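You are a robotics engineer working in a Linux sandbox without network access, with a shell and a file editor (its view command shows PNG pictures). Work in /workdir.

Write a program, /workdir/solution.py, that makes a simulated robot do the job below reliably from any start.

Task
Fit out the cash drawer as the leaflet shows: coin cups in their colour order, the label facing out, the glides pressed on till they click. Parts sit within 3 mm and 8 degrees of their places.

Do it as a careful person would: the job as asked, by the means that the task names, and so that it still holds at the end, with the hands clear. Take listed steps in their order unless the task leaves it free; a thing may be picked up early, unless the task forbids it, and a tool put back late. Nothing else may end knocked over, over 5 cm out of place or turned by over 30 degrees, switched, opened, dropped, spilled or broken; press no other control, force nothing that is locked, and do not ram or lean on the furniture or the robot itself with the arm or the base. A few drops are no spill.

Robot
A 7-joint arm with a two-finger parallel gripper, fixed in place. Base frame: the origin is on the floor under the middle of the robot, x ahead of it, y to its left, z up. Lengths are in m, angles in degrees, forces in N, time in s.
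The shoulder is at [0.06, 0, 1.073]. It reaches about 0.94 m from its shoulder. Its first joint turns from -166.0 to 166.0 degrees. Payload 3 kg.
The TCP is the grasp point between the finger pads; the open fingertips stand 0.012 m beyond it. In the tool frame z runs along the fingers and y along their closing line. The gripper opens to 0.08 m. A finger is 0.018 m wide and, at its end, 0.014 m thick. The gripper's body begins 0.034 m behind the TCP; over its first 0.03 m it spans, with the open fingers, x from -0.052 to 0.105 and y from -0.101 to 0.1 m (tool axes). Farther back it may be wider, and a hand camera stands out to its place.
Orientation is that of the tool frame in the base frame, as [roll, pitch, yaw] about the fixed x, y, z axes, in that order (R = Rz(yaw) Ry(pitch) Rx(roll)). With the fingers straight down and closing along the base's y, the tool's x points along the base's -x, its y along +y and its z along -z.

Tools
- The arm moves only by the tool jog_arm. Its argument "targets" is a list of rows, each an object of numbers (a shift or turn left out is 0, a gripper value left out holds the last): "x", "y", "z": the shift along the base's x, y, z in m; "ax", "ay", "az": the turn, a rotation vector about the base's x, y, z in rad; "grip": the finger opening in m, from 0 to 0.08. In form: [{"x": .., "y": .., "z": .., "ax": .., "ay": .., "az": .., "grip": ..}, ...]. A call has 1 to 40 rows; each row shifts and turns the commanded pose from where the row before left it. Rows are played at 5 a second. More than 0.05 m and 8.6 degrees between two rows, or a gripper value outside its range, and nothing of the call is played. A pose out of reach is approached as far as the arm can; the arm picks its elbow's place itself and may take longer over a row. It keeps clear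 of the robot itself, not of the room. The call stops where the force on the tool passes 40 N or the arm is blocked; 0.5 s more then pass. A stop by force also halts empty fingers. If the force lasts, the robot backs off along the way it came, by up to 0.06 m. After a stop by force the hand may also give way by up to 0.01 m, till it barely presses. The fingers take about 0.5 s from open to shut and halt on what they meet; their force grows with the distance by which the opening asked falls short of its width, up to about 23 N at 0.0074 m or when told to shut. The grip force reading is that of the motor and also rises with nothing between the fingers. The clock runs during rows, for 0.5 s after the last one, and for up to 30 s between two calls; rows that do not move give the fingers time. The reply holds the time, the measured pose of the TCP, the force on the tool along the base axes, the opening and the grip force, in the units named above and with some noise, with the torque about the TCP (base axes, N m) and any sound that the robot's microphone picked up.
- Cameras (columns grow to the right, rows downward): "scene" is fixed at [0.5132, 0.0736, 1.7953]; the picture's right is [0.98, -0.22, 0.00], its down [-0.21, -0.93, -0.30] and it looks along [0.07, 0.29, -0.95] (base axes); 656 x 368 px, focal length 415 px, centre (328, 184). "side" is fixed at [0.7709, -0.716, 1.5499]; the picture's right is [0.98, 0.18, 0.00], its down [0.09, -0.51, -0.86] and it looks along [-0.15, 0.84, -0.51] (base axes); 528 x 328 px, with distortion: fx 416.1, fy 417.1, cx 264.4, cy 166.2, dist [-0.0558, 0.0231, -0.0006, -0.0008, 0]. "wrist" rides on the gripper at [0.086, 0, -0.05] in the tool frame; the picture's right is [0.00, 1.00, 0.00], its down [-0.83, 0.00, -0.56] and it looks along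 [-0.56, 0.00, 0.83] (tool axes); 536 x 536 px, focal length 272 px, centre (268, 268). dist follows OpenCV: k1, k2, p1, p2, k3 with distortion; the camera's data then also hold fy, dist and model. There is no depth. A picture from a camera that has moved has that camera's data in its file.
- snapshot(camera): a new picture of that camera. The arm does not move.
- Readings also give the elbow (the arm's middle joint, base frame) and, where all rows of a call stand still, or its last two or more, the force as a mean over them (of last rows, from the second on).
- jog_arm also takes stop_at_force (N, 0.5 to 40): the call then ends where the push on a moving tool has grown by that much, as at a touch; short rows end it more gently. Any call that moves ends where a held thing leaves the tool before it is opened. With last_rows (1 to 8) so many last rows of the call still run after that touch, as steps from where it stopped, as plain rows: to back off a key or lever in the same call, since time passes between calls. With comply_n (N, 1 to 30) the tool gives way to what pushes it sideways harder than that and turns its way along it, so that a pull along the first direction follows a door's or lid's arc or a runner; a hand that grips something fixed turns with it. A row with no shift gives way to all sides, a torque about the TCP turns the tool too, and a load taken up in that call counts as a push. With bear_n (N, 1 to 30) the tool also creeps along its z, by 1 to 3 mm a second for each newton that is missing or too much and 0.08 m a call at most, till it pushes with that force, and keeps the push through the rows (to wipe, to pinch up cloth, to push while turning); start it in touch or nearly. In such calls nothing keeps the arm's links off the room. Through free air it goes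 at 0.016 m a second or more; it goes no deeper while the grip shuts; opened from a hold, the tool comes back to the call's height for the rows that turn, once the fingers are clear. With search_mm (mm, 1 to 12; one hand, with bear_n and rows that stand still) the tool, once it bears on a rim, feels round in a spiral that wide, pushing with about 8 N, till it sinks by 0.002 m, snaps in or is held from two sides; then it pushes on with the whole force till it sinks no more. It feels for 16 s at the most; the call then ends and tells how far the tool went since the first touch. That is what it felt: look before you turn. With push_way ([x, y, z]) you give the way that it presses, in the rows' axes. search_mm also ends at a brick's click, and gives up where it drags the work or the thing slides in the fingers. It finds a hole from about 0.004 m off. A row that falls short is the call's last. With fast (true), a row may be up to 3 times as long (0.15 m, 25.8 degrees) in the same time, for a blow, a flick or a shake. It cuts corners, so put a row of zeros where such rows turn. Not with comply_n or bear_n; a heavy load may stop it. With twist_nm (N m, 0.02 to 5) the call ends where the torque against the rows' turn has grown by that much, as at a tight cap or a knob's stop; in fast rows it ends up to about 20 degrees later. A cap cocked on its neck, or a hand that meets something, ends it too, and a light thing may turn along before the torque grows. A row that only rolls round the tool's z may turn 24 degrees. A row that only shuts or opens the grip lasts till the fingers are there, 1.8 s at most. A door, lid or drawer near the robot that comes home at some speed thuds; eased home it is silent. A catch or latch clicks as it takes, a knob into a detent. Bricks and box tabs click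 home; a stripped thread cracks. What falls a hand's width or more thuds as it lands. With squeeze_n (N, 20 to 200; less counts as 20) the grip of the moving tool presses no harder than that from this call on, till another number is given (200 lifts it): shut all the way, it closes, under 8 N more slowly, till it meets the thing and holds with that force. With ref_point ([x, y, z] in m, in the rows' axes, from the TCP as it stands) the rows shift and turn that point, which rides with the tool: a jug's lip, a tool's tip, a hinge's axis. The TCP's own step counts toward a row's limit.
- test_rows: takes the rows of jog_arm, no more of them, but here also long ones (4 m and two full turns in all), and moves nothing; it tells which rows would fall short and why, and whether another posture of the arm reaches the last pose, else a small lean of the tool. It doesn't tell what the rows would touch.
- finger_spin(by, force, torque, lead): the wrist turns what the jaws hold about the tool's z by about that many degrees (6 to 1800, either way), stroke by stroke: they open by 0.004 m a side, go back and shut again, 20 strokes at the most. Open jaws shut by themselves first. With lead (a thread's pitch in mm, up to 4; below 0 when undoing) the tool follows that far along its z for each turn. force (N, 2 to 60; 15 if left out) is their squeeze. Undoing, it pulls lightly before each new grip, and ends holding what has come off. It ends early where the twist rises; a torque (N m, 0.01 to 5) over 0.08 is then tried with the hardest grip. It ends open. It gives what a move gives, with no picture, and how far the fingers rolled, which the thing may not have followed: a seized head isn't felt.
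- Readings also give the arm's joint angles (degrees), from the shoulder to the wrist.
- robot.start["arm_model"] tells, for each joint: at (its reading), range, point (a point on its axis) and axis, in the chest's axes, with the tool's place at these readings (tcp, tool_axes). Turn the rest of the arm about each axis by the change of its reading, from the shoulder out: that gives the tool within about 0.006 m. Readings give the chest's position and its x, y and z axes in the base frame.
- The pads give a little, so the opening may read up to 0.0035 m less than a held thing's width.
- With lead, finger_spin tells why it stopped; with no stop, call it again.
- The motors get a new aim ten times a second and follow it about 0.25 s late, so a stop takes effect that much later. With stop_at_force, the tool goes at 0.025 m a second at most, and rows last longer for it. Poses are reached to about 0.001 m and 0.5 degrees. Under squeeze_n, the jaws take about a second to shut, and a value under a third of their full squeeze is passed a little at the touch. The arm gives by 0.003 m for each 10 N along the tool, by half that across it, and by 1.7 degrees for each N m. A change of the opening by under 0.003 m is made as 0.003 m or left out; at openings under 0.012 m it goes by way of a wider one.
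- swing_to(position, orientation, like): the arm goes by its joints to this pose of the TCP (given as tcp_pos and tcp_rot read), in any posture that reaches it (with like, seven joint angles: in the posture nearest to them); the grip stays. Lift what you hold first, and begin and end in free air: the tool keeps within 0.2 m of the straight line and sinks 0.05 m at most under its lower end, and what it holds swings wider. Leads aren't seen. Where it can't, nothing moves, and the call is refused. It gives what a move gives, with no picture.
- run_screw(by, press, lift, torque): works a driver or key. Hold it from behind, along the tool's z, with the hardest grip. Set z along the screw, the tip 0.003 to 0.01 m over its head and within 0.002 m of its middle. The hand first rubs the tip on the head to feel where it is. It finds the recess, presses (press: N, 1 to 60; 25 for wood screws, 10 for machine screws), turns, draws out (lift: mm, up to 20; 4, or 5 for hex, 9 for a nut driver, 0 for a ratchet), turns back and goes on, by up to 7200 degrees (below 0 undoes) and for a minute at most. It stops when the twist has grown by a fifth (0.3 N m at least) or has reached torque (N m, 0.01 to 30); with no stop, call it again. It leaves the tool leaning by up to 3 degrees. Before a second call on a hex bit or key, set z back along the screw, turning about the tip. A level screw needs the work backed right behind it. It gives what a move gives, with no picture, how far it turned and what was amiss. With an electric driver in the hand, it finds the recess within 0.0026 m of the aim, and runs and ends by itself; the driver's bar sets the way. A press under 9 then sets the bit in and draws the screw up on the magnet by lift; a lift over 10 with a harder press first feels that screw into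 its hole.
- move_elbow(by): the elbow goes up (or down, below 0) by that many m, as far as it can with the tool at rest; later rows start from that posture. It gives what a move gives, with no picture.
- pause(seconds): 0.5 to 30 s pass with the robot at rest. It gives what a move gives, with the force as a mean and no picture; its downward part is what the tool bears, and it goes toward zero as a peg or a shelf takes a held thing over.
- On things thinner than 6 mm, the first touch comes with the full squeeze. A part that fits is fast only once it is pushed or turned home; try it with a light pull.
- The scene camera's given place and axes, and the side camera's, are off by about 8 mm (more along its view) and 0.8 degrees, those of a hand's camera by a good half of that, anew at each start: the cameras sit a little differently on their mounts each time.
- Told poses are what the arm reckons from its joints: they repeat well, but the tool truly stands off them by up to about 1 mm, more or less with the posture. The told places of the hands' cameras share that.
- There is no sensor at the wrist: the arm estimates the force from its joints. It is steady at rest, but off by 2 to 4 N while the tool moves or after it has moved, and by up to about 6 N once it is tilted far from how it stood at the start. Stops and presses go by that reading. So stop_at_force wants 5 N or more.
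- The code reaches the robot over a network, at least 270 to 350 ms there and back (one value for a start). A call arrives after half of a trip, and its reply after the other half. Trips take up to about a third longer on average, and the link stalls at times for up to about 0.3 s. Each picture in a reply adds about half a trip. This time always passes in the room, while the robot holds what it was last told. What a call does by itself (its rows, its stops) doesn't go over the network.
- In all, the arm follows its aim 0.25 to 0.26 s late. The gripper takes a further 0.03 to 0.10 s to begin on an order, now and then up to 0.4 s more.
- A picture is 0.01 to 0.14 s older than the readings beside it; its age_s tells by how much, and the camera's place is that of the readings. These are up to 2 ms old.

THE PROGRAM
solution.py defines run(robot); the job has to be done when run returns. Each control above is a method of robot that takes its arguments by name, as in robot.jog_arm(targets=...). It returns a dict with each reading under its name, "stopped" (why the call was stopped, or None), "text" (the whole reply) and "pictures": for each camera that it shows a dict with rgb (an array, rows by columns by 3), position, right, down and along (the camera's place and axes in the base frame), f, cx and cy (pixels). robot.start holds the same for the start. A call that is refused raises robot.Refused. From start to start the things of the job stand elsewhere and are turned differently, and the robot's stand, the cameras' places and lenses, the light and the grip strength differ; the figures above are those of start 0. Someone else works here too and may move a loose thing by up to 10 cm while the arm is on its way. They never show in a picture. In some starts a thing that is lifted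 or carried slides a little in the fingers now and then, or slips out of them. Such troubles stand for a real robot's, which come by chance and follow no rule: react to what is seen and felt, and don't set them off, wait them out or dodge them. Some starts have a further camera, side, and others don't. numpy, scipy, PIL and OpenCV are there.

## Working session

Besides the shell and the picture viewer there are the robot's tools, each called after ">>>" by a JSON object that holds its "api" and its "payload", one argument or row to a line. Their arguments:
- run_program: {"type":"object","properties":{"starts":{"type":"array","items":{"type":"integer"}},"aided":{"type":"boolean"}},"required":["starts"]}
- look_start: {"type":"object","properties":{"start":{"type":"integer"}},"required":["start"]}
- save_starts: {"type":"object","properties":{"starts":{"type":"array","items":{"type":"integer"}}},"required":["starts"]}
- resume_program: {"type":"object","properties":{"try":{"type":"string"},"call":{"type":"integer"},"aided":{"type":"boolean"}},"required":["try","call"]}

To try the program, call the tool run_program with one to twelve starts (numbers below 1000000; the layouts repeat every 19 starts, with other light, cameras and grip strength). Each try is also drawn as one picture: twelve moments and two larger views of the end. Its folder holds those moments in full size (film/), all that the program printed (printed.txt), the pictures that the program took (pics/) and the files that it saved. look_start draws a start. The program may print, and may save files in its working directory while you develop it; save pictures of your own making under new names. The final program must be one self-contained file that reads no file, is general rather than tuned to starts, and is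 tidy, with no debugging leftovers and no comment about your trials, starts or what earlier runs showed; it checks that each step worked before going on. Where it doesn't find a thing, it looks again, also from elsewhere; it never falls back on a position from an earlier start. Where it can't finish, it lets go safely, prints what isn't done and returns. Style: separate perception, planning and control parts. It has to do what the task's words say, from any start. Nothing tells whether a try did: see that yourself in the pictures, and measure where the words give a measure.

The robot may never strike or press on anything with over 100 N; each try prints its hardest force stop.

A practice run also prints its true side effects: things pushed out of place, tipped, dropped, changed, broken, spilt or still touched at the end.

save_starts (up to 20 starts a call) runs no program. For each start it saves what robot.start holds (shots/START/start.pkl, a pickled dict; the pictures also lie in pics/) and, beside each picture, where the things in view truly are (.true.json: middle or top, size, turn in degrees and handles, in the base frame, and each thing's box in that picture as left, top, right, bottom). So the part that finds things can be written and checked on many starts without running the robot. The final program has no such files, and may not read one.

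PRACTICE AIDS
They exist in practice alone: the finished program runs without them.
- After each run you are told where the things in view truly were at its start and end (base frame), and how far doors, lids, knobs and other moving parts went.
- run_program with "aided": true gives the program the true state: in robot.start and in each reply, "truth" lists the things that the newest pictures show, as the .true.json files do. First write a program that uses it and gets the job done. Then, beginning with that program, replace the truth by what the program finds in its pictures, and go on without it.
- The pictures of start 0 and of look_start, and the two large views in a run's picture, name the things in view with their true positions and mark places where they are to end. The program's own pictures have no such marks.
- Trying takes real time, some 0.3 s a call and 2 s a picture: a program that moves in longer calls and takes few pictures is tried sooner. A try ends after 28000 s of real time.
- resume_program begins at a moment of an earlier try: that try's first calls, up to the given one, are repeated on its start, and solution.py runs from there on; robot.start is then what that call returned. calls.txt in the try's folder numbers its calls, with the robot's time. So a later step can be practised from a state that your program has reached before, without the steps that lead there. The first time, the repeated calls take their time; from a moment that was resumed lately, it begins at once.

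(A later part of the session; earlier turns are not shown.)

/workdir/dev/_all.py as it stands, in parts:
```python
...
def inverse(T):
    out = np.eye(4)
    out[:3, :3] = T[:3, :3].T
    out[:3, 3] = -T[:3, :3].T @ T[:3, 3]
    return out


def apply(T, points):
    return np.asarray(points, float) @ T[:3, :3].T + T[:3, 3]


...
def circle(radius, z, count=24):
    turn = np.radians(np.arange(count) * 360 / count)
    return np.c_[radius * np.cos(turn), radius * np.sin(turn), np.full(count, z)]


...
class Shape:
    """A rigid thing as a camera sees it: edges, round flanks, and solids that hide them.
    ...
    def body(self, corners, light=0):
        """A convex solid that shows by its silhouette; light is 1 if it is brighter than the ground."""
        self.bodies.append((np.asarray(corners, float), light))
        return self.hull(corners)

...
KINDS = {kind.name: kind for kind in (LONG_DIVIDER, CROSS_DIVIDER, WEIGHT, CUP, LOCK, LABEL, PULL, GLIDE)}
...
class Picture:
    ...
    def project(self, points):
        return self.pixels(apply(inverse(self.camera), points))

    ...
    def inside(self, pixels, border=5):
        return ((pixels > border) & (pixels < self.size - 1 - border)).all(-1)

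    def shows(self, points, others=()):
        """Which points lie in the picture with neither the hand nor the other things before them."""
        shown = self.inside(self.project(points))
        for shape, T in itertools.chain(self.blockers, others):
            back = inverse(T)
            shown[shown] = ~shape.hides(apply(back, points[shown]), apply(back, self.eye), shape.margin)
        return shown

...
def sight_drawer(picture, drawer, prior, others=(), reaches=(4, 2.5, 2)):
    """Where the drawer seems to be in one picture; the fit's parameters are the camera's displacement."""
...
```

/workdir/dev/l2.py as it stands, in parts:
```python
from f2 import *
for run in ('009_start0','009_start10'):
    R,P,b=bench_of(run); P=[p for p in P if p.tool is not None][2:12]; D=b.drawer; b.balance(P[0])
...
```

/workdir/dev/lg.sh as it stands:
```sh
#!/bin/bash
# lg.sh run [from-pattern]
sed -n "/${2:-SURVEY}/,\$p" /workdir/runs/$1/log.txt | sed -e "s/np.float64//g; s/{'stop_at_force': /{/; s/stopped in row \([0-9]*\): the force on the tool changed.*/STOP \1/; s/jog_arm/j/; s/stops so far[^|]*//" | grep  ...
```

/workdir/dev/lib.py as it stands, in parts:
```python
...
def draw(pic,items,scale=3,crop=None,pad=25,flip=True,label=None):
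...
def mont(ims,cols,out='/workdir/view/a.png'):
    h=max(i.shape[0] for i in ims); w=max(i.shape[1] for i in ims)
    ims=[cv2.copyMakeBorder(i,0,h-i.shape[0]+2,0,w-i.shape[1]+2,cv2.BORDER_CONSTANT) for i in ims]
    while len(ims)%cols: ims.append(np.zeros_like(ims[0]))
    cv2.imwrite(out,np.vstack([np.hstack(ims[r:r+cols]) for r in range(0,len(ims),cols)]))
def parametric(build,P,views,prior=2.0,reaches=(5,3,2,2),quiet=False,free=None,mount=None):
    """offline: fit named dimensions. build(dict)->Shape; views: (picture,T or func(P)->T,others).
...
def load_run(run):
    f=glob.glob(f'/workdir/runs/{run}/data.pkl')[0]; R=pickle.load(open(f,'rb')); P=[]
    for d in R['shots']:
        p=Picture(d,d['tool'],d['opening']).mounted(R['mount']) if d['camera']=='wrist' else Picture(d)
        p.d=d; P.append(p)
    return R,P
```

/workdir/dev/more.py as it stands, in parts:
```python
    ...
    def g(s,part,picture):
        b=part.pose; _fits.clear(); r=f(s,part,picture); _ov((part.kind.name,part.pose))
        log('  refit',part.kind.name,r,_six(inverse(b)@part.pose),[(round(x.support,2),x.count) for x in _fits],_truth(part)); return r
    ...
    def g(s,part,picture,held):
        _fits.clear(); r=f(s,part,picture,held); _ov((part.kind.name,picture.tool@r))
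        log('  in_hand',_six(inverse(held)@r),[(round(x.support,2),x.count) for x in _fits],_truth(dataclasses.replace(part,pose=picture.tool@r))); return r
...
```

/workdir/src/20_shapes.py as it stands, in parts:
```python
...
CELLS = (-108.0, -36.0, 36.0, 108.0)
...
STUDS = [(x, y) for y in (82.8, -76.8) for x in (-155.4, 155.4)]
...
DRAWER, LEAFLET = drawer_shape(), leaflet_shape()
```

```bash
cd /workdir; dev/lg.sh 014_start10 | grep -v "^\[.*\] j\|pic " ; grep -n -i "sound\|click\|thud" runs/014_start10/log.txt | cut -c1-250
```

```text
  SURVEY ('yellow', 'red', 'green', 'blue') 19
  refit long divider True [ 0.63  0.21 -0.02  0.    0.   -0.  ] [((0.83), 230)] est-true [-0.17  0.09 -0.51] tilt 0
  TAKEN long divider None [-331.92  -52.81    4.98    0.      0.    -89.98] heading 90 lean 0 [-0.02  0.   -0.59  0.   -0.1   0.  ]
  drawer_in [ 0.23  0.01 -0.18] [ 0.01 -0.02  0.07] 0.9 412
  INSERTED long divider [ 0.11 -0.29  0.38  0.    0.1  -0.05]
  PRESSED long divider 0.49
  refit cross divider True [-0.24 -0.12 -0.04 -0.   -0.    0.02] [((0.91), 211)] est-true [-0.41 -0.67 -0.53] tilt 0
  TAKEN cross divider None [-211.95  -54.88    4.96   -0.     -0.     90.02] heading 90 lean 0 [-0.69  0.   -0.07  0.    0.2   0.  ]
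  drawer_in [ 0.05 -0.07 -0.14] [ 0.01 -0.07  0.  ] 0.91 394
  INSERTED cross divider [ 0.82 -0.34  0.16 -0.1   0.    0.05]
  PRESSED cross divider 0.98
  refit cross divider True [ 1.79 -0.11 -0.04 -0.   -0.    0.06] [((0.74), 172)] est-true [-0.13  0.32 -0.53] tilt 0
  TAKEN cross divider None [-251.98  -54.64    4.96    0.     -0.     89.99] heading 90 lean 0 [-0.12  0.   -0.27  0.   -0.2   0.  ]
  drawer_in [ 0.19 -0.23  0.07] [ 0.   -0.02  0.02] 0.85 308
  INSERTED cross divider [ 0.52 -0.36  0.09 -0.1  -0.1  -0.05]
  PRESSED cross divider 0.68
  refit cross divider True [-0.98 -0.22 -0.01  0.    0.    0.01] [((0.61), 140)] est-true [-0.48  0.11 -0.49] tilt 0
  TAKEN cross divider None [-291.92  -54.88    4.99    0.     -0.     89.99] heading 90 lean 0 [-0.06  0.    0.19  0.   -0.1   0.  ]
  drawer_in [-0.1  -0.2  -0.47] [ 0.16 -0.   -0.02] 0.98 357
  INSERTED cross divider [-0.27 -0.45  0.36 -0.1  -0.2   0.05]
  PRESSED cross divider 0.78
  refit note weight True [ 0.09  0.24 -0.13  0.   -0.   -0.2 ] [((0.85), 136), ((0.85), 136), ((0.54), 87)] est-true [ 1.16 -0.07 -0.12] tilt 0
  TAKEN note weight None [ 314.11 -164.21   11.87    0.      0.     97.25] heading -173 lean 0 [-0.36  0.    1.12  0.    0.1   0.  ]
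  in_hand [-0.33 -0.96  0.13  0.66  0.25 -0.14] [((0.79), 108), ((0.65), 89), ((0.64), 88), ((0.44), 62), ((0.3), 44)] est-true [ 0.41 -2.08 -0.59] tilt 0
  drawer_in [-0.05  0.01 -0.26] [-0.   -0.08 -0.06] 0.96 190
  INSERTED note weight [ 0.12  0.29  0.11  0.16 -0.05  0.01]
  PRESSED note weight 2.88
  refit note weight True [-0.08  0.27 -0.06  0.   -0.   -0.14] [((0.86), 138), ((0.86), 138), ((0.53), 85)] est-true [ 0.66 -0.4  -0.04] tilt 0
  TAKEN note weight None [ 299.25 -110.62   11.94    0.      0.     94.57] heading -175 lean 0 [ 0.13  0.   -0.16 -0.    0.3  -0.  ]
  in_hand [-0.49 -0.73  0.29  0.63  0.3   0.32] [((0.8), 117), ((0.68), 101), ((0.68), 100), ((0.4), 59), ((0.26), 39)] est-true [ 0.01 -1.   -0.97] tilt 0
  drawer_in [-0.07  0.07  0.02] [-0.  0. -0.] 0.99 175
  INSERTED note weight [ 0.24  0.65  0.34 -0.07 -0.2   0.07]
  PRESSED note weight 2.98
  refit note weight True [-0.15  0.29 -0.26  0.    0.    0.39] [((0.88), 141), ((0.88), 141), ((0.46), 74)] est-true [ 1.8  -0.71 -0.24] tilt 0
  TAKEN note weight None [298.06   0.34  11.74   0.     0.    89.43] heading 179 lean 0 [ 0.05  0.    1.14 -0.    0.3   0.  ]
  in_hand [-0.51 -0.51  0.6   0.63  0.34  0.45] [((0.77), 111), ((0.67), 98), ((0.66), 96), ((0.41), 60), ((0.25), 36)] est-true [-0.23 -2.42 -0.8 ] tilt 0
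  drawer_in [ 0.06  0.2  -0.07] [-0.01 -0.04  0.03] 0.96 173
  INSERTED note weight [ 0.1   0.72  0.65 -0.07  0.04 -0.1 ]
  PRESSED note weight 2.78
  refit note weight True [ 0.02  0.42 -0.16  0.   -0.    0.28] [((0.89), 142), ((0.89), 142), ((0.48), 77)] est-true [ 1.74 -0.08 -0.14] tilt 0
  TAKEN note weight None [303.62  58.03  11.84   0.    -0.    88.63] heading 178 lean 0 [ 0.41  0.   -0.26 -0.    0.1   0.  ]
  in_hand [-0.57 -0.58  0.48  0.46  0.29  0.73] [((0.77), 112), ((0.64), 94), ((0.47), 70), ((0.37), 55), ((0.26), 40)] est-true [ 0.1  -1.64 -0.49] tilt 0
  drawer_in [-0.48 -0.18  0.21] [ 0.   -0.04 -0.  ] 0.98 187
  INSERTED note weight [-0.23  0.03  0.42  0.06 -0.2   0.08]
  PRESSED note weight 2.89
  refit coin cup True [ 0.12 -0.03  0.05  0.    0.   -0.32] [((0.86), 199), ((0.86), 199), ((0.45), 103)] est-true [-0.39 -0.73 -0.64] tilt 0
  TAKEN coin cup yellow [238.48 -31.21  12.05   0.     0.     6.31] heading 96 lean 0 [-0.27  0.   -0.06 -0.    0.    0.  ]
  in_hand [-0.63  1.12  0.4   1.46  0.28 -0.11] [((0.66), 111), ((0.52), 89), ((0.28), 48), ((0.27), 45), ((0.28), 49)] est-true [-0.29 -0.2  -0.25] tilt 0
  drawer_in [-0.1  -0.17 -0.15] [0.03 0.   0.05] 0.92 313
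  INSERTED coin cup [-0.16  0.02  0.92  0.06 -0.02  0.05]
  PRESSED coin cup 1.43
  refit coin cup True [ 0.08  0.35 -0.22  0.    0.   -0.27] [((0.76), 177), ((0.76), 176), ((0.4), 91)] est-true [-1.16 -0.49 -0.91] tilt 0
  TAKEN coin cup red [ 242.08 -183.7    11.78    0.     -0.     63.26] heading -27 lean 0 [-0.35  0.   -0.69  0.    0.1  -0.  ]
  in_hand [ 0.66 -1.86  0.25 -1.26 -0.44  0.15] [((0.68), 114), ((0.4), 68), ((0.27), 46), ((0.29), 50), ((0.27), 47)] est-true [-0.5   1.03 -0.66] tilt 0
  drawer_in [ 0.23 -0.05 -0.05] [0.02 0.03 0.03] 0.92 519
  INSERTED coin cup [ 0.06 -1.25  0.2  -0.25 -0.04  0.  ]
  PRESSED coin cup 1.13
  refit coin cup True [-0.02  0.02 -0.29  0.    0.   -0.1 ] [((0.87), 202), ((0.87), 202), ((0.45), 104)] est-true [-0.3   0.39 -0.98] tilt 0
  TAKEN coin cup green [237.78  52.64  11.71   0.     0.    -0.09] heading 90 lean 0 [-0.18  0.   -0.02 -0.   -0.1  -0.  ]
  in_hand [-0.65  1.24  0.06  0.73  0.21 -0.04] [((0.68), 115), ((0.55), 89), ((0.34), 57), ((0.24), 41), ((0.25), 42)] est-true [ 0.03  0.39 -1.33] tilt 0
  drawer_in [ 0.04 -0.05 -0.16] [ 0.02 -0.01  0.  ] 0.9 519
  INSERTED coin cup [ 0.29  0.48 -0.15  0.13 -0.09 -0.08]
  PRESSED coin cup 1.26
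  refit coin cup True [ 0.17  0.45 -0.22  0.   -0.   -0.21] [((0.85), 197), ((0.87), 202), ((0.44), 101)] est-true [-0.8   0.02 -0.91] tilt 0
  TAKEN coin cup blue [ 227.53 -104.72   11.78    0.      0.     -3.74] heading 86 lean 0 [ 0.45  0.    0.01  0.   -0.2  -0.  ]
  in_hand [-0.59  1.1   0.39  1.39  0.25  0.13] [((0.61), 104), ((0.49), 86), ((0.31), 53), ((0.29), 51), ((0.22), 38)] est-true [-0.82  0.19 -0.13] tilt 0
  drawer_in [-0.14  0.13 -0.36] [ 0.01 -0.03  0.  ] 0.97 365
  INSERTED coin cup [-0.08  1.29  0.66  0.19  0.05  0.28]
  PRESSED coin cup 1.15
  refit lock True [ 0.07 -0.18 -0.02  0.   -0.    0.2 ] [((0.95), 163)] est-true [ 0.06 -0.24 -0.5 ] tilt 0
  TAKEN lock None [ 110.38 -194.96    4.98    0.      0.      0.09] heading 0 lean 0 [ 0.01  0.    0.7   0.   -0.1   0.  ]
  in_hand [-0.01 -0.16 -0.11 -0.07  0.16  0.03] [((0.98), 58), ((0.98), 58), ((0.53), 47), ((0.52), 46), ((0.36), 39)] est-true [-0.06 -0.59 -0.91] tilt 0
  drawer_in [ 0.43  0.01 -0.41] [ 0.03 -0.04 -0.  ] 0.8 195
  INSERTED lock [ 0.34  0.19 -0.13 -0.07  0.06  0.18]
  PRESSED lock 0.69
  refit label True [-0.14 -0.09  0.05  0.    0.    0.19] [((0.91), 105)] est-true [-1.1  -0.13 -0.44] tilt 0
  TAKEN label None [-109.98 -194.97    5.05    0.      0.      0.14] heading 180 lean 0 [-0.25  0.   -0.36  0.    0.1   0.  ]
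  in_hand [ 0.26 -0.07 -1.22  0.04 -0.02  0.08] [((0.73), 41), ((0.69), 38), ((0.63), 34), ((0.63), 32), ((0.53), 27)] est-true [-0.28 -0.11 -2.06] tilt 0
  drawer_in [-0.05 -0.07 -0.04] [0.08 0.05 0.02] 0.94 255
  INSERTED label [-0.28 -0.43 12.83 -0.06 -0.02  0.03]
  PRESSED label 1.2
  refit pull True [-0.27 -0.24 -0.32 -0.79  0.    0.05] [((0.89), 131)] est-true [-1.35  1.37 -1.71] tilt 3
  TAKEN pull None [   0.03 -186.05    4.14    2.78   -0.01    0.2 ] heading 90 lean 0 [ 0.51  0.   -0.32  0.   -2.78  0.  ]
  in_hand [-0.87 -0.88  0.2  -1.21  0.55  1.17] [((0.88), 114), ((0.44), 59), ((0.45), 56), ((0.38), 48), ((0.32), 41)] est-true [-0.55  1.36 -1.65] tilt 1
  drawer_in [ 0.34  0.11 -0.28] [-0.03  0.08  0.11] 1.0 334
  INSERTED pull [ 0.33 -0.46  0.09 -0.04  0.24  0.53]
  PRESSED pull 8.31
  refit glide True [ 0.14 -0.28 -0.08 -0.   -0.   -0.  ] [((0.91), 70), ((0.91), 70), ((0.24), 18)] est-true [-0.8   0.18 -0.57] tilt 0
  TAKEN glide None [-287.87 -194.81   17.92    0.      0.     -0.  ] heading 130 lean 0 [ 0.33  0.    0.27  0.    0.2  -0.  ]
  in_hand [-0.39 -0.04  0.19  0.02  0.14  0.  ] [((0.61), 31), ((0.46), 25), ((0.43), 26), ((0.38), 23), ((0.17), 11)] est-true [ 0.03  0.41 -0.37] tilt 0
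  drawer_in [-0.05  0.76 -0.63] [ 0.04 -0.02  0.01] 0.98 154
  in_hand [-0.14 -0.06  0.02 -0.23 -0.15 -0.  ] [((0.63), 33), ((0.46), 25), ((0.31), 18), ((0.25), 15), ((0.2), 13)] est-true [ 0.01  0.39 -1.05] tilt 1
  drawer_in [-0.08  0.71 -0.75] [ 0.04 -0.02  0.  ] 0.98 153
  INSERTED glide [ 1.28 -1.67 -0.06  0.58  0.13 -0.15]
  PRESSED glide 0.98
  refit glide True [ 0.22 -0.32 -0.06  0.   -0.   -0.  ] [((0.9), 69), ((0.9), 69)] est-true [-223.36 -234.    -35.55] tilt 0
  TAKEN glide None [-378.45 -153.81   17.94    0.     -0.     -0.  ] heading 130 lean 0 [ 0.29  0.    0.15  0.    0.2  -0.  ]
  in_hand [-0.25 -0.2  -0.35 -0.14 -0.01  0.  ] [((0.6), 30), ((0.31), 17), ((0.46), 25), ((0.34), 20), ((0.23), 15)] est-true [310.79   4.73  22.2 ] tilt 0
  drawer_in [-0.47  0.04  0.  ] [0.   0.   0.05] 0.97 154
  in_hand [-0.08 -0.12  0.15 -0.02  0.02  0.  ] [((0.63), 31), ((0.27), 14), ((0.2), 11), ((0.38), 22), ((0.26), 17)] est-true [309.73   2.66  22.85] tilt 0
  drawer_in [-0.61 -0.02  0.09] [0.   0.01 0.06] 0.98 159
  INSERTED glide [ 1.54 -1.63 -0.16  0.13  0.13 -0.05]
  PRESSED glide 0.88
  refit glide True [ 0.09 -0.4   0.1  -0.   -0.    0.  ] [((0.88), 68), ((0.88), 68), ((0.16), 12)] est-true [-208.   -143.47  -35.38] tilt 0
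  TAKEN glide None [-363.09  -63.29   18.1    -0.     -0.      0.  ] heading 120 lean 0 [ 0.18  0.    0.38  0.    0.1  -0.  ]
  in_hand [-0.62  0.46 -0.07 -0.08  0.06  0.  ] [((0.69), 36), ((0.29), 16), ((0.23), 14), ((0.3), 18), ((0.25), 16)] est-true [  -0.61 -157.17   21.95] tilt 0
  drawer_in [-0.14  0.14 -0.25] [ 0.07 -0.02  0.  ] 0.88 173
  INSERTED glide [0.07 0.33 1.24 0.14 0.07 0.05]
  PRESSED glide 0.79
  refit glide True [ 0.03 -0.33  0.05 -0.   -0.   -0.  ] [((0.86), 66), ((0.86), 66)] est-true [-129.71    8.99  -35.43] tilt 0
  TAKEN glide None [-284.8    89.18   18.05   -0.     -0.     -0.  ] heading 100 lean 0 [-0.25  0.    0.14 -0.    0.2  -0.  ]
  in_hand [-0.29  0.12 -0.34  0.25  0.11  0.  ] [((0.78), 39), ((0.5), 27), ((0.38), 21), ((0.37), 22), ((0.29), 18)] est-true [ 311.6  -156.83   21.92] tilt 0
  drawer_in [ 0.03  0.08 -0.21] [0.02 0.01 0.01] 0.98 209
  INSERTED glide [-0.25  0.72  0.81  0.29 -0.09  0.05]
  PRESSED glide 0.79
cpu 65.786639595
```

View /workdir/runs/014_start10/film.png

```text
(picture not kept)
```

```bash
cd /workdir; dev/lg.sh 014_start10 > /tmp/l.txt; awk '/TAKEN note weight/{c++} c==1' /tmp/l.txt | head -24; echo; awk '/TAKEN glide/{c++} c==1||c==3' /tmp/l.txt | cut -c1-330 | grep -v "pic\|refit"; grep -i -c click runs/014_start10/calls.txt runs/014_start10/printed.txt
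```

```text
  TAKEN note weight None [ 314.11 -164.21   11.87    0.      0.     97.25] heading -173 lean 0 [-0.36  0.    1.12  0.    0.1   0.  ]
[145] j 29  [-108.5    84.4    99.19] F [-1.2, 0.1, -0.3] op 0.0134 
[147] pic 23 t=331.1 q=[45.2, 36.4, 8.4, 102.7, -7.4, 41.2, 12.4]
  in_hand [-0.33 -0.96  0.13  0.66  0.25 -0.14] [((0.79), 108), ((0.65), 89), ((0.64), 88), ((0.44), 62), ((0.3), 44)] est-true [ 0.41 -2.08 -0.59] tilt 0
  drawer_in [-0.05  0.01 -0.26] [-0.   -0.08 -0.06] 0.96 190
[148] j 5 {8.0} [-107.79   84.54   77.79] F [-1.9, -0.3, 1.1] op 0.0134 
[149] j 5 {8.0} [-107.65   84.97   73.69] F [-1.0, 0.0, 1.1] op 0.0134 
[150] j 25 {8.0} [-107.72   85.18   38.09] F [-0.5, -0.1, 4.9] op 0.0134 
  INSERTED note weight [ 0.12  0.29  0.11  0.16 -0.05  0.01]
[151] j 1  [-107.79   84.12   36.09] F [-1.2, 0.1, 1.3] op 0.0235 
[152] j 5  [-107.72   84.61   71.19] F [-2.1, -0.4, -1.0] op 0.0235 
[153] j 1  [-107.72   84.75   71.19] F [-2.1, -0.2, -1.0] op 0.0 
[154] j 1  [-108.     83.48   71.19] F [-1.5, -0.4, 0.0] op 0.0 
[155] j 20 {6} [-108.64   83.97   57.89] F [-0.5, -0.9, 3.3] op 0.0 STOP 14
[156] j 4  [-108.49   83.41   82.49] F [-0.6, -0.1, 1.6] op 0.0 
  PRESSED note weight 2.88
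[157] j 1  [-108.92   83.55   82.69] F [-0.5, -0.1, 1.6] op 0.0239 
[158] j 15  [ 299.68 -110.26   97.29] F [0.6, -0.3, 1.9] op 0.0239 
[160] pic 24 t=359.9 q=[-12.4, 24.7, 21.6, 126.2, -17.0, 31.3, -117.5]
  refit note weight True [-0.08  0.27 -0.06  0.   -0.   -0.14] [((0.86), 138), ((0.86), 138), ((0.53), 85)] est-true [ 0.66 -0.4  -0.04] tilt 0
[161] j 6 {8.0} [ 299.61 -110.47   68.99] F [-0.8, -0.5, 3.0] op 0.0239 
[162] j 5 {8.0} [ 300.17 -110.33   59.09] F [-2.0, -1.4, 3.2] op 0.0239 
[163] j 5 {8.0} [ 299.32 -110.19   49.09] F [-2.0, -2.0, 2.9] op 0.0239 
[164] j 5 {8.0} [ 298.76 -110.47   42.49] F [-1.7, -0.9, 2.5] op 0.0239 

  TAKEN glide None [-287.87 -194.81   17.92    0.      0.     -0.  ] heading 130 lean 0 [ 0.33  0.    0.27  0.    0.2  -0.  ]
[390] j 19  [-156.08   82.16   89.79] F [-1.0, -1.3, 2.7] op 0.015 
  in_hand [-0.39 -0.04  0.19  0.02  0.14  0.  ] [((0.61), 31), ((0.46), 25), ((0.43), 26), ((0.38), 23), ((0.17), 11)] est-true [ 0.03  0.41 -0.37] tilt 0
  drawer_in [-0.05  0.76 -0.63] [ 0.04 -0.02  0.01] 0.98 154
[393] j 5 {8.0} [-154.88   83.37   81.49] F [-1.1, -1.6, 3.8] op 0.0148 
[394] j 5 {8.0} [-154.81   83.44   76.39] F [-1.3, -1.2, 3.9] op 0.0148 
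[395] j 3 {8.0} [-155.59   83.65   76.39] F [-2.0, -1.6, 3.4] op 0.0148 
[396] j 8 {8.0} [-155.52   84.     74.59] F [-1.2, -1.1, 3.2] op 0.0148 STOP 6
[397] j 3  [-155.73   82.94   80.59] F [-2.0, -1.3, 1.5] op 0.0148 
[398] j 3  [-154.95   83.72   88.99] F [-2.1, -0.4, 2.5] op 0.0148 
  in_hand [-0.14 -0.06  0.02 -0.23 -0.15 -0.  ] [((0.63), 33), ((0.46), 25), ((0.31), 18), ((0.25), 15), ((0.2), 13)] est-true [ 0.01  0.39 -1.05] tilt 1
  drawer_in [-0.08  0.71 -0.75] [ 0.04 -0.02  0.  ] 0.98 153
[401] j 5 {8.0} [-154.53   83.3    81.19] F [-1.2, -0.2, 2.7] op 0.015 
[402] j 5 {8.0} [-154.6    83.37   76.09] F [-0.6, -0.8, 2.6] op 0.015 
[403] j 3 {8.0} [-155.16   83.51   76.39] F [-0.8, -0.7, 0.5] op 0.015 
[404] j 8 {8.0} [-155.02   83.65   74.29] F [-0.2, -0.4, 0.9] op 0.015 STOP 5
[405] j 5 {'bear_n': 10, 'search_mm': 2.5, 'push_way': [0, 0, -1]} [-154.74   80.68   66.29] F [0.0, -0.3, 2.0] op 0.0148 the tool went since the first touch: [-0.0021, -0.0027, -0.0079] | heard: snap | stopped in row 5: it sank a
[406] j 1 {8.0} [-154.74   80.68   66.29] F [-0.7, -0.9, 4.6] op 0.0148 
  INSERTED glide [ 1.28 -1.67 -0.06  0.58  0.13 -0.15]
[407] j 1  [-154.74   80.54   65.69] F [-0.9, -1.1, 5.1] op 0.026 
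[408] j 4  [-154.52   80.47   92.49] F [-0.7, -0.4, 1.0] op 0.0259 
[409] j 1  [-154.6    80.54   92.29] F [-0.6, -0.3, 1.1] op 0.0 
[410] j 1  [-155.59   83.37   92.39] F [-1.3, -1.8, 0.9] op 0.0 
[411] j 30 {32} [-155.45   84.07   77.99] F [-1.9, -2.9, 6.3] op 0.0 STOP 26
[412] j 4  [-155.8    83.44  101.49] F [-2.6, 0.7, -0.7] op 0.0 
  PRESSED glide 0.98
[413] j 1  [-155.94   83.58  101.79] F [-2.6, 0.8, -0.6] op 0.026 
[414] j 10  [-378.4  -153.57   86.29] F [-1.1, 0.6, 3.6] op 0.026 
[417] j 6 {8.0} [-378.4  -153.71   57.29] F [-0.7, -1.1, 3.7] op 0.026 
[418] j 4 {8.0} [-378.12 -153.85   47.79] F [-0.7, -1.4, 4.1] op 0.026 
[419] j 5 {8.0} [-378.26 -153.43   36.59] F [-0.6, -0.3, 2.9] op 0.026 
[420] j 5 {8.0} [-378.26 -153.29   31.39] F [-1.3, -0.6, 3.4] op 0.026 
[421] j 1  [-378.19 -153.21   31.39] F [-1.3, -0.6, 3.4] op 0.0144 
[422] j 5  [-377.91 -153.92   51.29] F [-0.5, -0.7, 0.0] op 0.0144 
  TAKEN glide None [-363.09  -63.29   18.1    -0.     -0.      0.  ] heading 120 lean 0 [ 0.18  0.    0.38  0.    0.1  -0.  ]
[455] j 14  [-155.16  -77.15   89.19] F [-2.3, -0.6, 3.1] op 0.0148 
  in_hand [-0.62  0.46 -0.07 -0.08  0.06  0.  ] [((0.69), 36), ((0.29), 16), ((0.23), 14), ((0.3), 18), ((0.25), 16)] est-true [  -0.61 -157.17   21.95] tilt 0
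  drawer_in [-0.14  0.14 -0.25] [ 0.07 -0.02  0.  ] 0.88 173
[458] j 4 {8.0} [-155.3   -77.43   81.79] F [-1.2, -0.8, 2.2] op 0.0148 
[459] j 5 {8.0} [-155.23  -77.08   77.29] F [-1.0, -1.1, 2.6] op 0.0148 
[460] j 9 {8.0} [-154.81  -76.93   67.99] F [0.1, -1.0, 3.3] op 0.0148 STOP 9
  INSERTED glide [0.07 0.33 1.24 0.14 0.07 0.05]
[461] j 1  [-154.81  -76.93   67.99] F [-0.2, -0.5, 2.6] op 0.0258 
[462] j 4  [-155.38  -77.64   92.89] F [-1.9, -0.4, 0.6] op 0.0258 
[463] j 1  [-155.52  -77.5    92.79] F [-1.8, -0.4, 0.6] op 0.0 
[464] j 1  [-155.38  -76.51   92.79] F [-2.5, -0.7, 0.6] op 0.0 
[465] j 30 {32} [-155.02  -76.44   77.79] F [-2.5, -2.3, 2.9] op 0.0 heard: snap | STOP 24
[466] j 4  [-154.95  -76.93  101.89] F [-0.7, -0.9, 0.4] op 0.0 
  PRESSED glide 0.79
[467] j 1  [-155.02  -76.86  101.79] F [-0.8, -0.9, 0.4] op 0.026 
[468] j 7  [-286.06   89.97   86.99] F [-2.3, -1.4, 2.2] op 0.026 
[471] j 6 {8.0} [-285.56   89.48   57.69] F [-1.6, 0.0, 3.1] op 0.026 
[472] j 5 {8.0} [-284.71   88.77   46.79] F [-1.7, -1.4, 2.6] op 0.026 
[473] j 5 {8.0} [-284.92   88.98   37.49] F [-2.7, -0.3, 3.3] op 0.026 
[474] j 4 {8.0} [-284.43   88.91   31.29] F [-2.5, -0.8, 2.2] op 0.026 
[475] j 1  [-284.5    88.98   31.49] F [-2.5, -0.8, 2.2] op 0.0144 
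[476] j 5  [-284.92   88.98   51.39] F [-1.8, 0.0, 0.6] op 0.0144 
runs/014_start10/calls.txt:0
runs/014_start10/printed.txt:0
```

```bash
cd /workdir/dev; cat > m8.py <<'P'
from lib import *
R,P=load_run('014_start10'); D=R['drawer']
print(apply(inverse(D),(419,554,799)))
W=[(i,p) for i,p in enumerate(P) if p.tool is not None and i>3]
def tiles(pt,r,n=8):
    c=[]
    for i,p in W:
        q=apply(D,pt); d=np.linalg.norm(q-p.eye)
        if p.shows(q[None])[0] and p.inside(p.project(q),30): c.append((d,i,p))
    out=[]
    for d,i,p in sorted(c,key=lambda x:x[0])[:n]:
        px=p.project(apply(D,pt)); h=int(r*272/d*1.3); crop=(max(0,int(px[0]-h)),max(0,int(px[1]-h)),int(px[0]+h),int(px[1]+h))
        ov=dict(p.d.get('overlay',[])); out.append(draw(p,[(DRAWER,ov.get('drawer',D))],scale=230,crop=crop,label=i))
    return out+[out[0]*0]*(n-len(out))
ims=[]
for s in STUDS: ims+=tiles((*s,57),12)
ims+=tiles((-36,84,35),20)
mont(ims,8)
P
python m8.py
```

```text
[-155.09   80.19   59.49]
```

View /workdir/view/a.png

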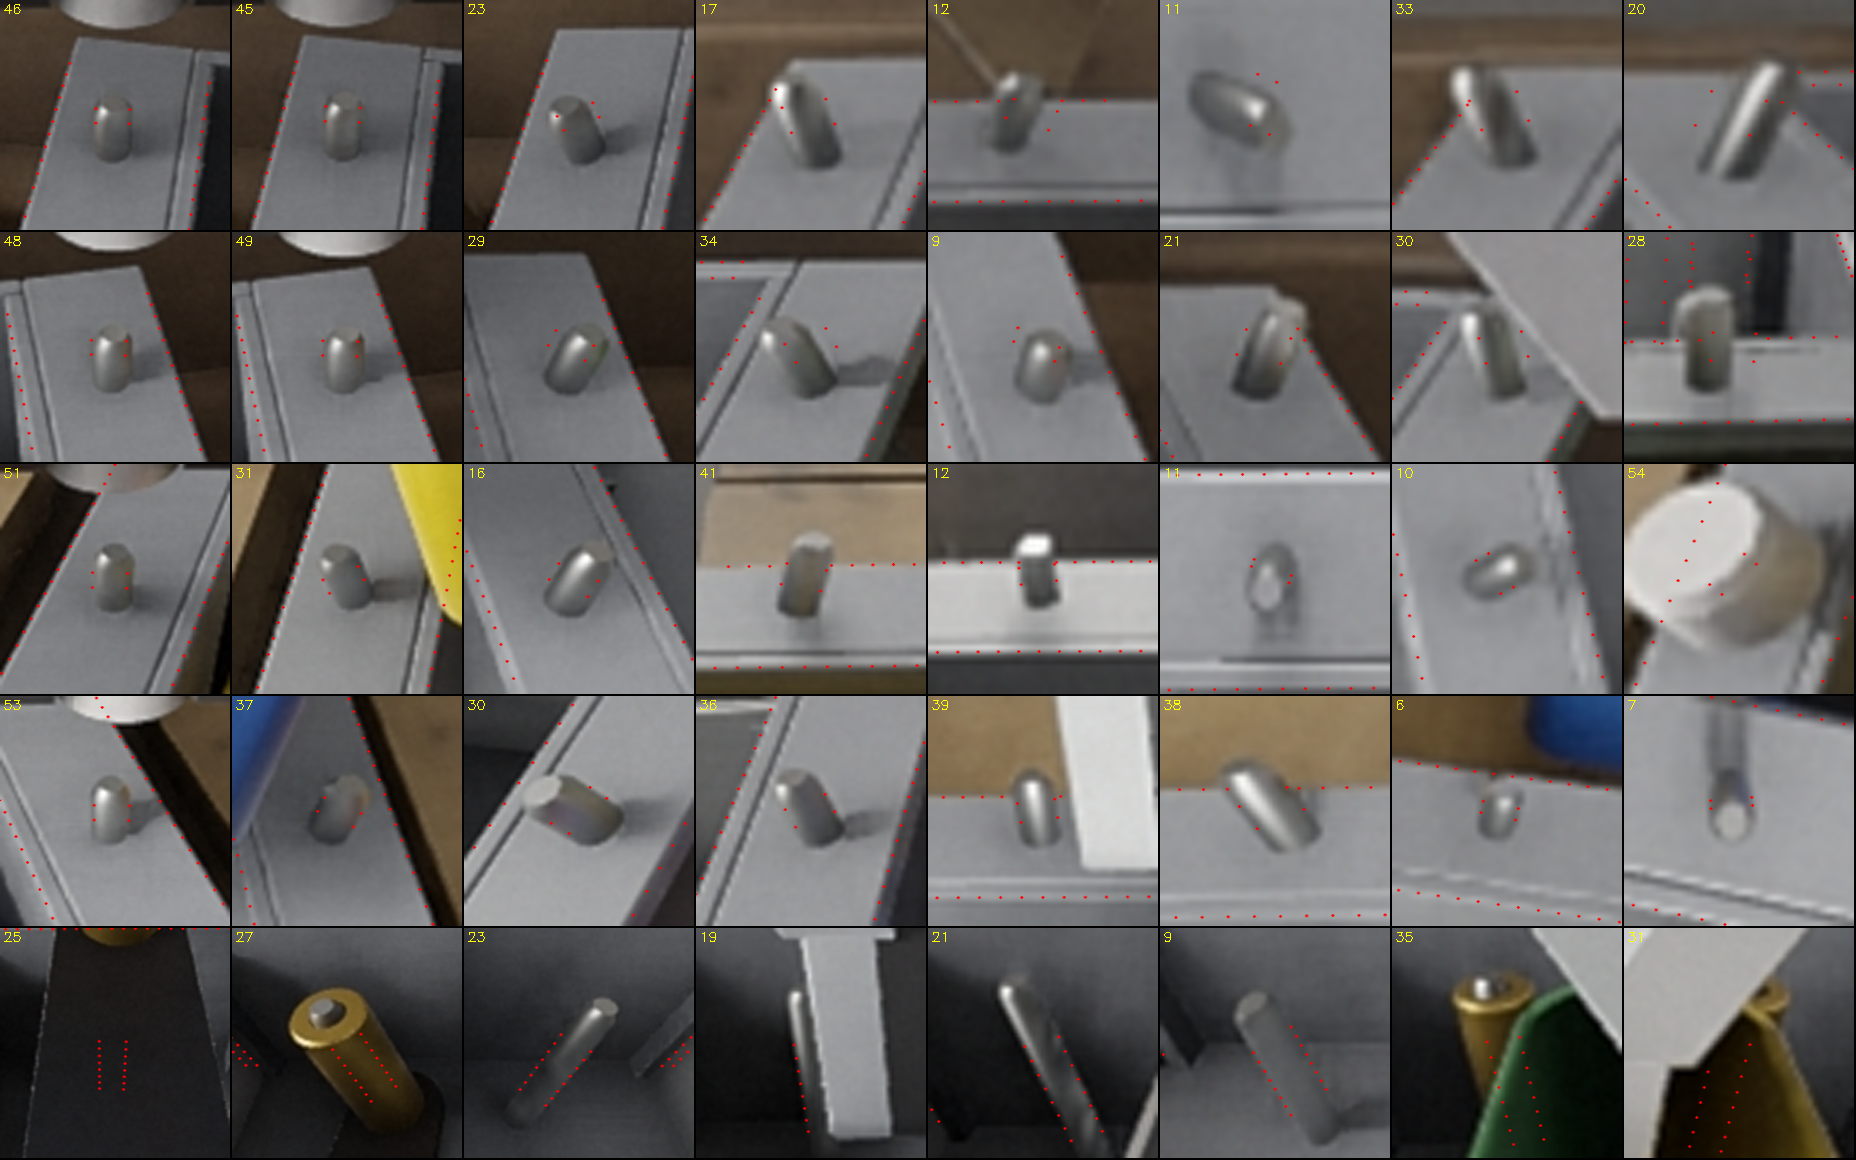

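```bash
cd /workdir/dev; cat > m9.py <<'P'
from lib import *
for run in ('014_start10','009_start0'):
    R,P=load_run(run); D=R['drawer']
    W=[(i,p) for i,p in enumerate(P) if p.tool is not None and i>3]
    def views(pt,stop,skip=()):
        out=[]
        for i,p in W:
            q=apply(D,pt)
            if i<=stop and i not in skip and p.shows(q[None])[0] and p.inside(p.project(q),20) and np.linalg.norm(q-p.eye)<300:
                T=dict(p.d.get('overlay',[])).get('drawer')
                if T is None: T=sight_drawer(p,D,np.repeat([.7,.08],3))[0]
                out.append((p,T,[(KINDS[n].shape,Tp) for n,Tp,f in p.d['parts'] if f and n!='glide']))
        return out
    for (x,y),stop in zip(STUDS,(46,49,51,53)):
        V=views((x,y,57),stop)
        def b(g): return Shape(1.).body(np.vstack([circle(g.r,53),circle(g.r,g.top-1.2),circle(g.r-.7,g.top)])+(g.x,g.y,0))
        print(len(V),end=' '); parametric(b,dict(x=x,y=80 if y>0 else y,r=2.25,top=61.5),V,reaches=(3,2,2,2))
    for x in CELLS:
        V=views((x,84,35),23)
        def b(g): return Shape(1.).body(np.vstack([circle(g.r,6),circle(g.r,g.top-1.5),circle(g.r-.7,g.top)])+(g.x,g.y,0))
        print(len(V),end=' '); parametric(b,dict(x=x,y=84,r=2.6,top=45),V,reaches=(3,2,2,2))
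P
python m9.py
```

```text
9 x=-154.83 y=80.22 r=2.41 top=60.65(0.2) | med 0.32
12 x=155.65 y=80.14 r=2.17 top=61.16(0.2) | med 0.37
9 x=-154.84 y=-76.79 r=2.37 top=61.16 | med 0.27
12 x=155.26 y=-76.68 r=2.47 top=60.88 | med 0.24
7 x=-107.78 y=83.85 r=2.85 top=44.79(0.2) | med 0.23
4 x=-35.83 y=83.99 r=2.95 top=44.84(0.2) | med 0.26
5 x=35.97 y=82.89 r=2.54 top=44.68(0.3) | med 0.4
5 x=108.20 y=83.53 r=2.48 top=45.22(0.2) | med 0.39
2 x=-154.46(0.2) y=79.85(0.2) r=2.16 top=62.29(0.7) | med 0.51
3 x=155.79 y=80.03(0.2) r=2.05 top=61.33(0.5) | med 0.27
5 x=-154.93(0.2) y=-76.84 r=2.38 top=61.39(0.4) | med 0.4
4 x=155.39(0.2) y=-76.63 r=2.37 top=59.54(0.5) | med 0.36
2 x=-108.06 y=84.08 r=2.97 top=44.63(0.3) | med 0.13
2 x=-36.07 y=84.29(0.2) r=3.10 top=44.69(0.4) | med 0.32
2 x=35.77(0.2) y=84.21(0.3) r=2.91 top=44.50(0.5) | med 0.34
2 x=108.14 y=83.80(0.2) r=2.73 top=44.89(0.6) | med 0.24
```

```bash
cd /workdir; ls runs/014_start10/film runs/014_start10/pics | head -30; ls start0/pics; python - <<'P'
import cv2
im=cv2.imread('/workdir/runs/014_start10/film.png'); print(im.shape)
cv2.imwrite('/workdir/view/a.png',cv2.resize(im[680:880,790:1130],None,fx=5,fy=5,interpolation=cv2.INTER_CUBIC))
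P
```

```text
runs/014_start10/film:
00_0s.png
01_51s.png
02_74s.png
03_134s.png
04_190s.png
05_267s.png
06_331s.png
07_461s.png
08_636s.png
09_825s.png
10_915s.png
11_1040s.png

runs/014_start10/pics:
000_scene.json
000_scene.png
000_side.json
000_side.png
000_wrist.json
000_wrist.png
002_wrist.json
002_wrist.png
004_scene.json
004_scene.png
006_wrist.json
006_wrist.png
008_side.json
008_side.png
012_wrist.json
000_scene.json
000_scene.png
000_side.json
000_side.png
000_wrist.json
000_wrist.png
(1000, 1280, 3)
```

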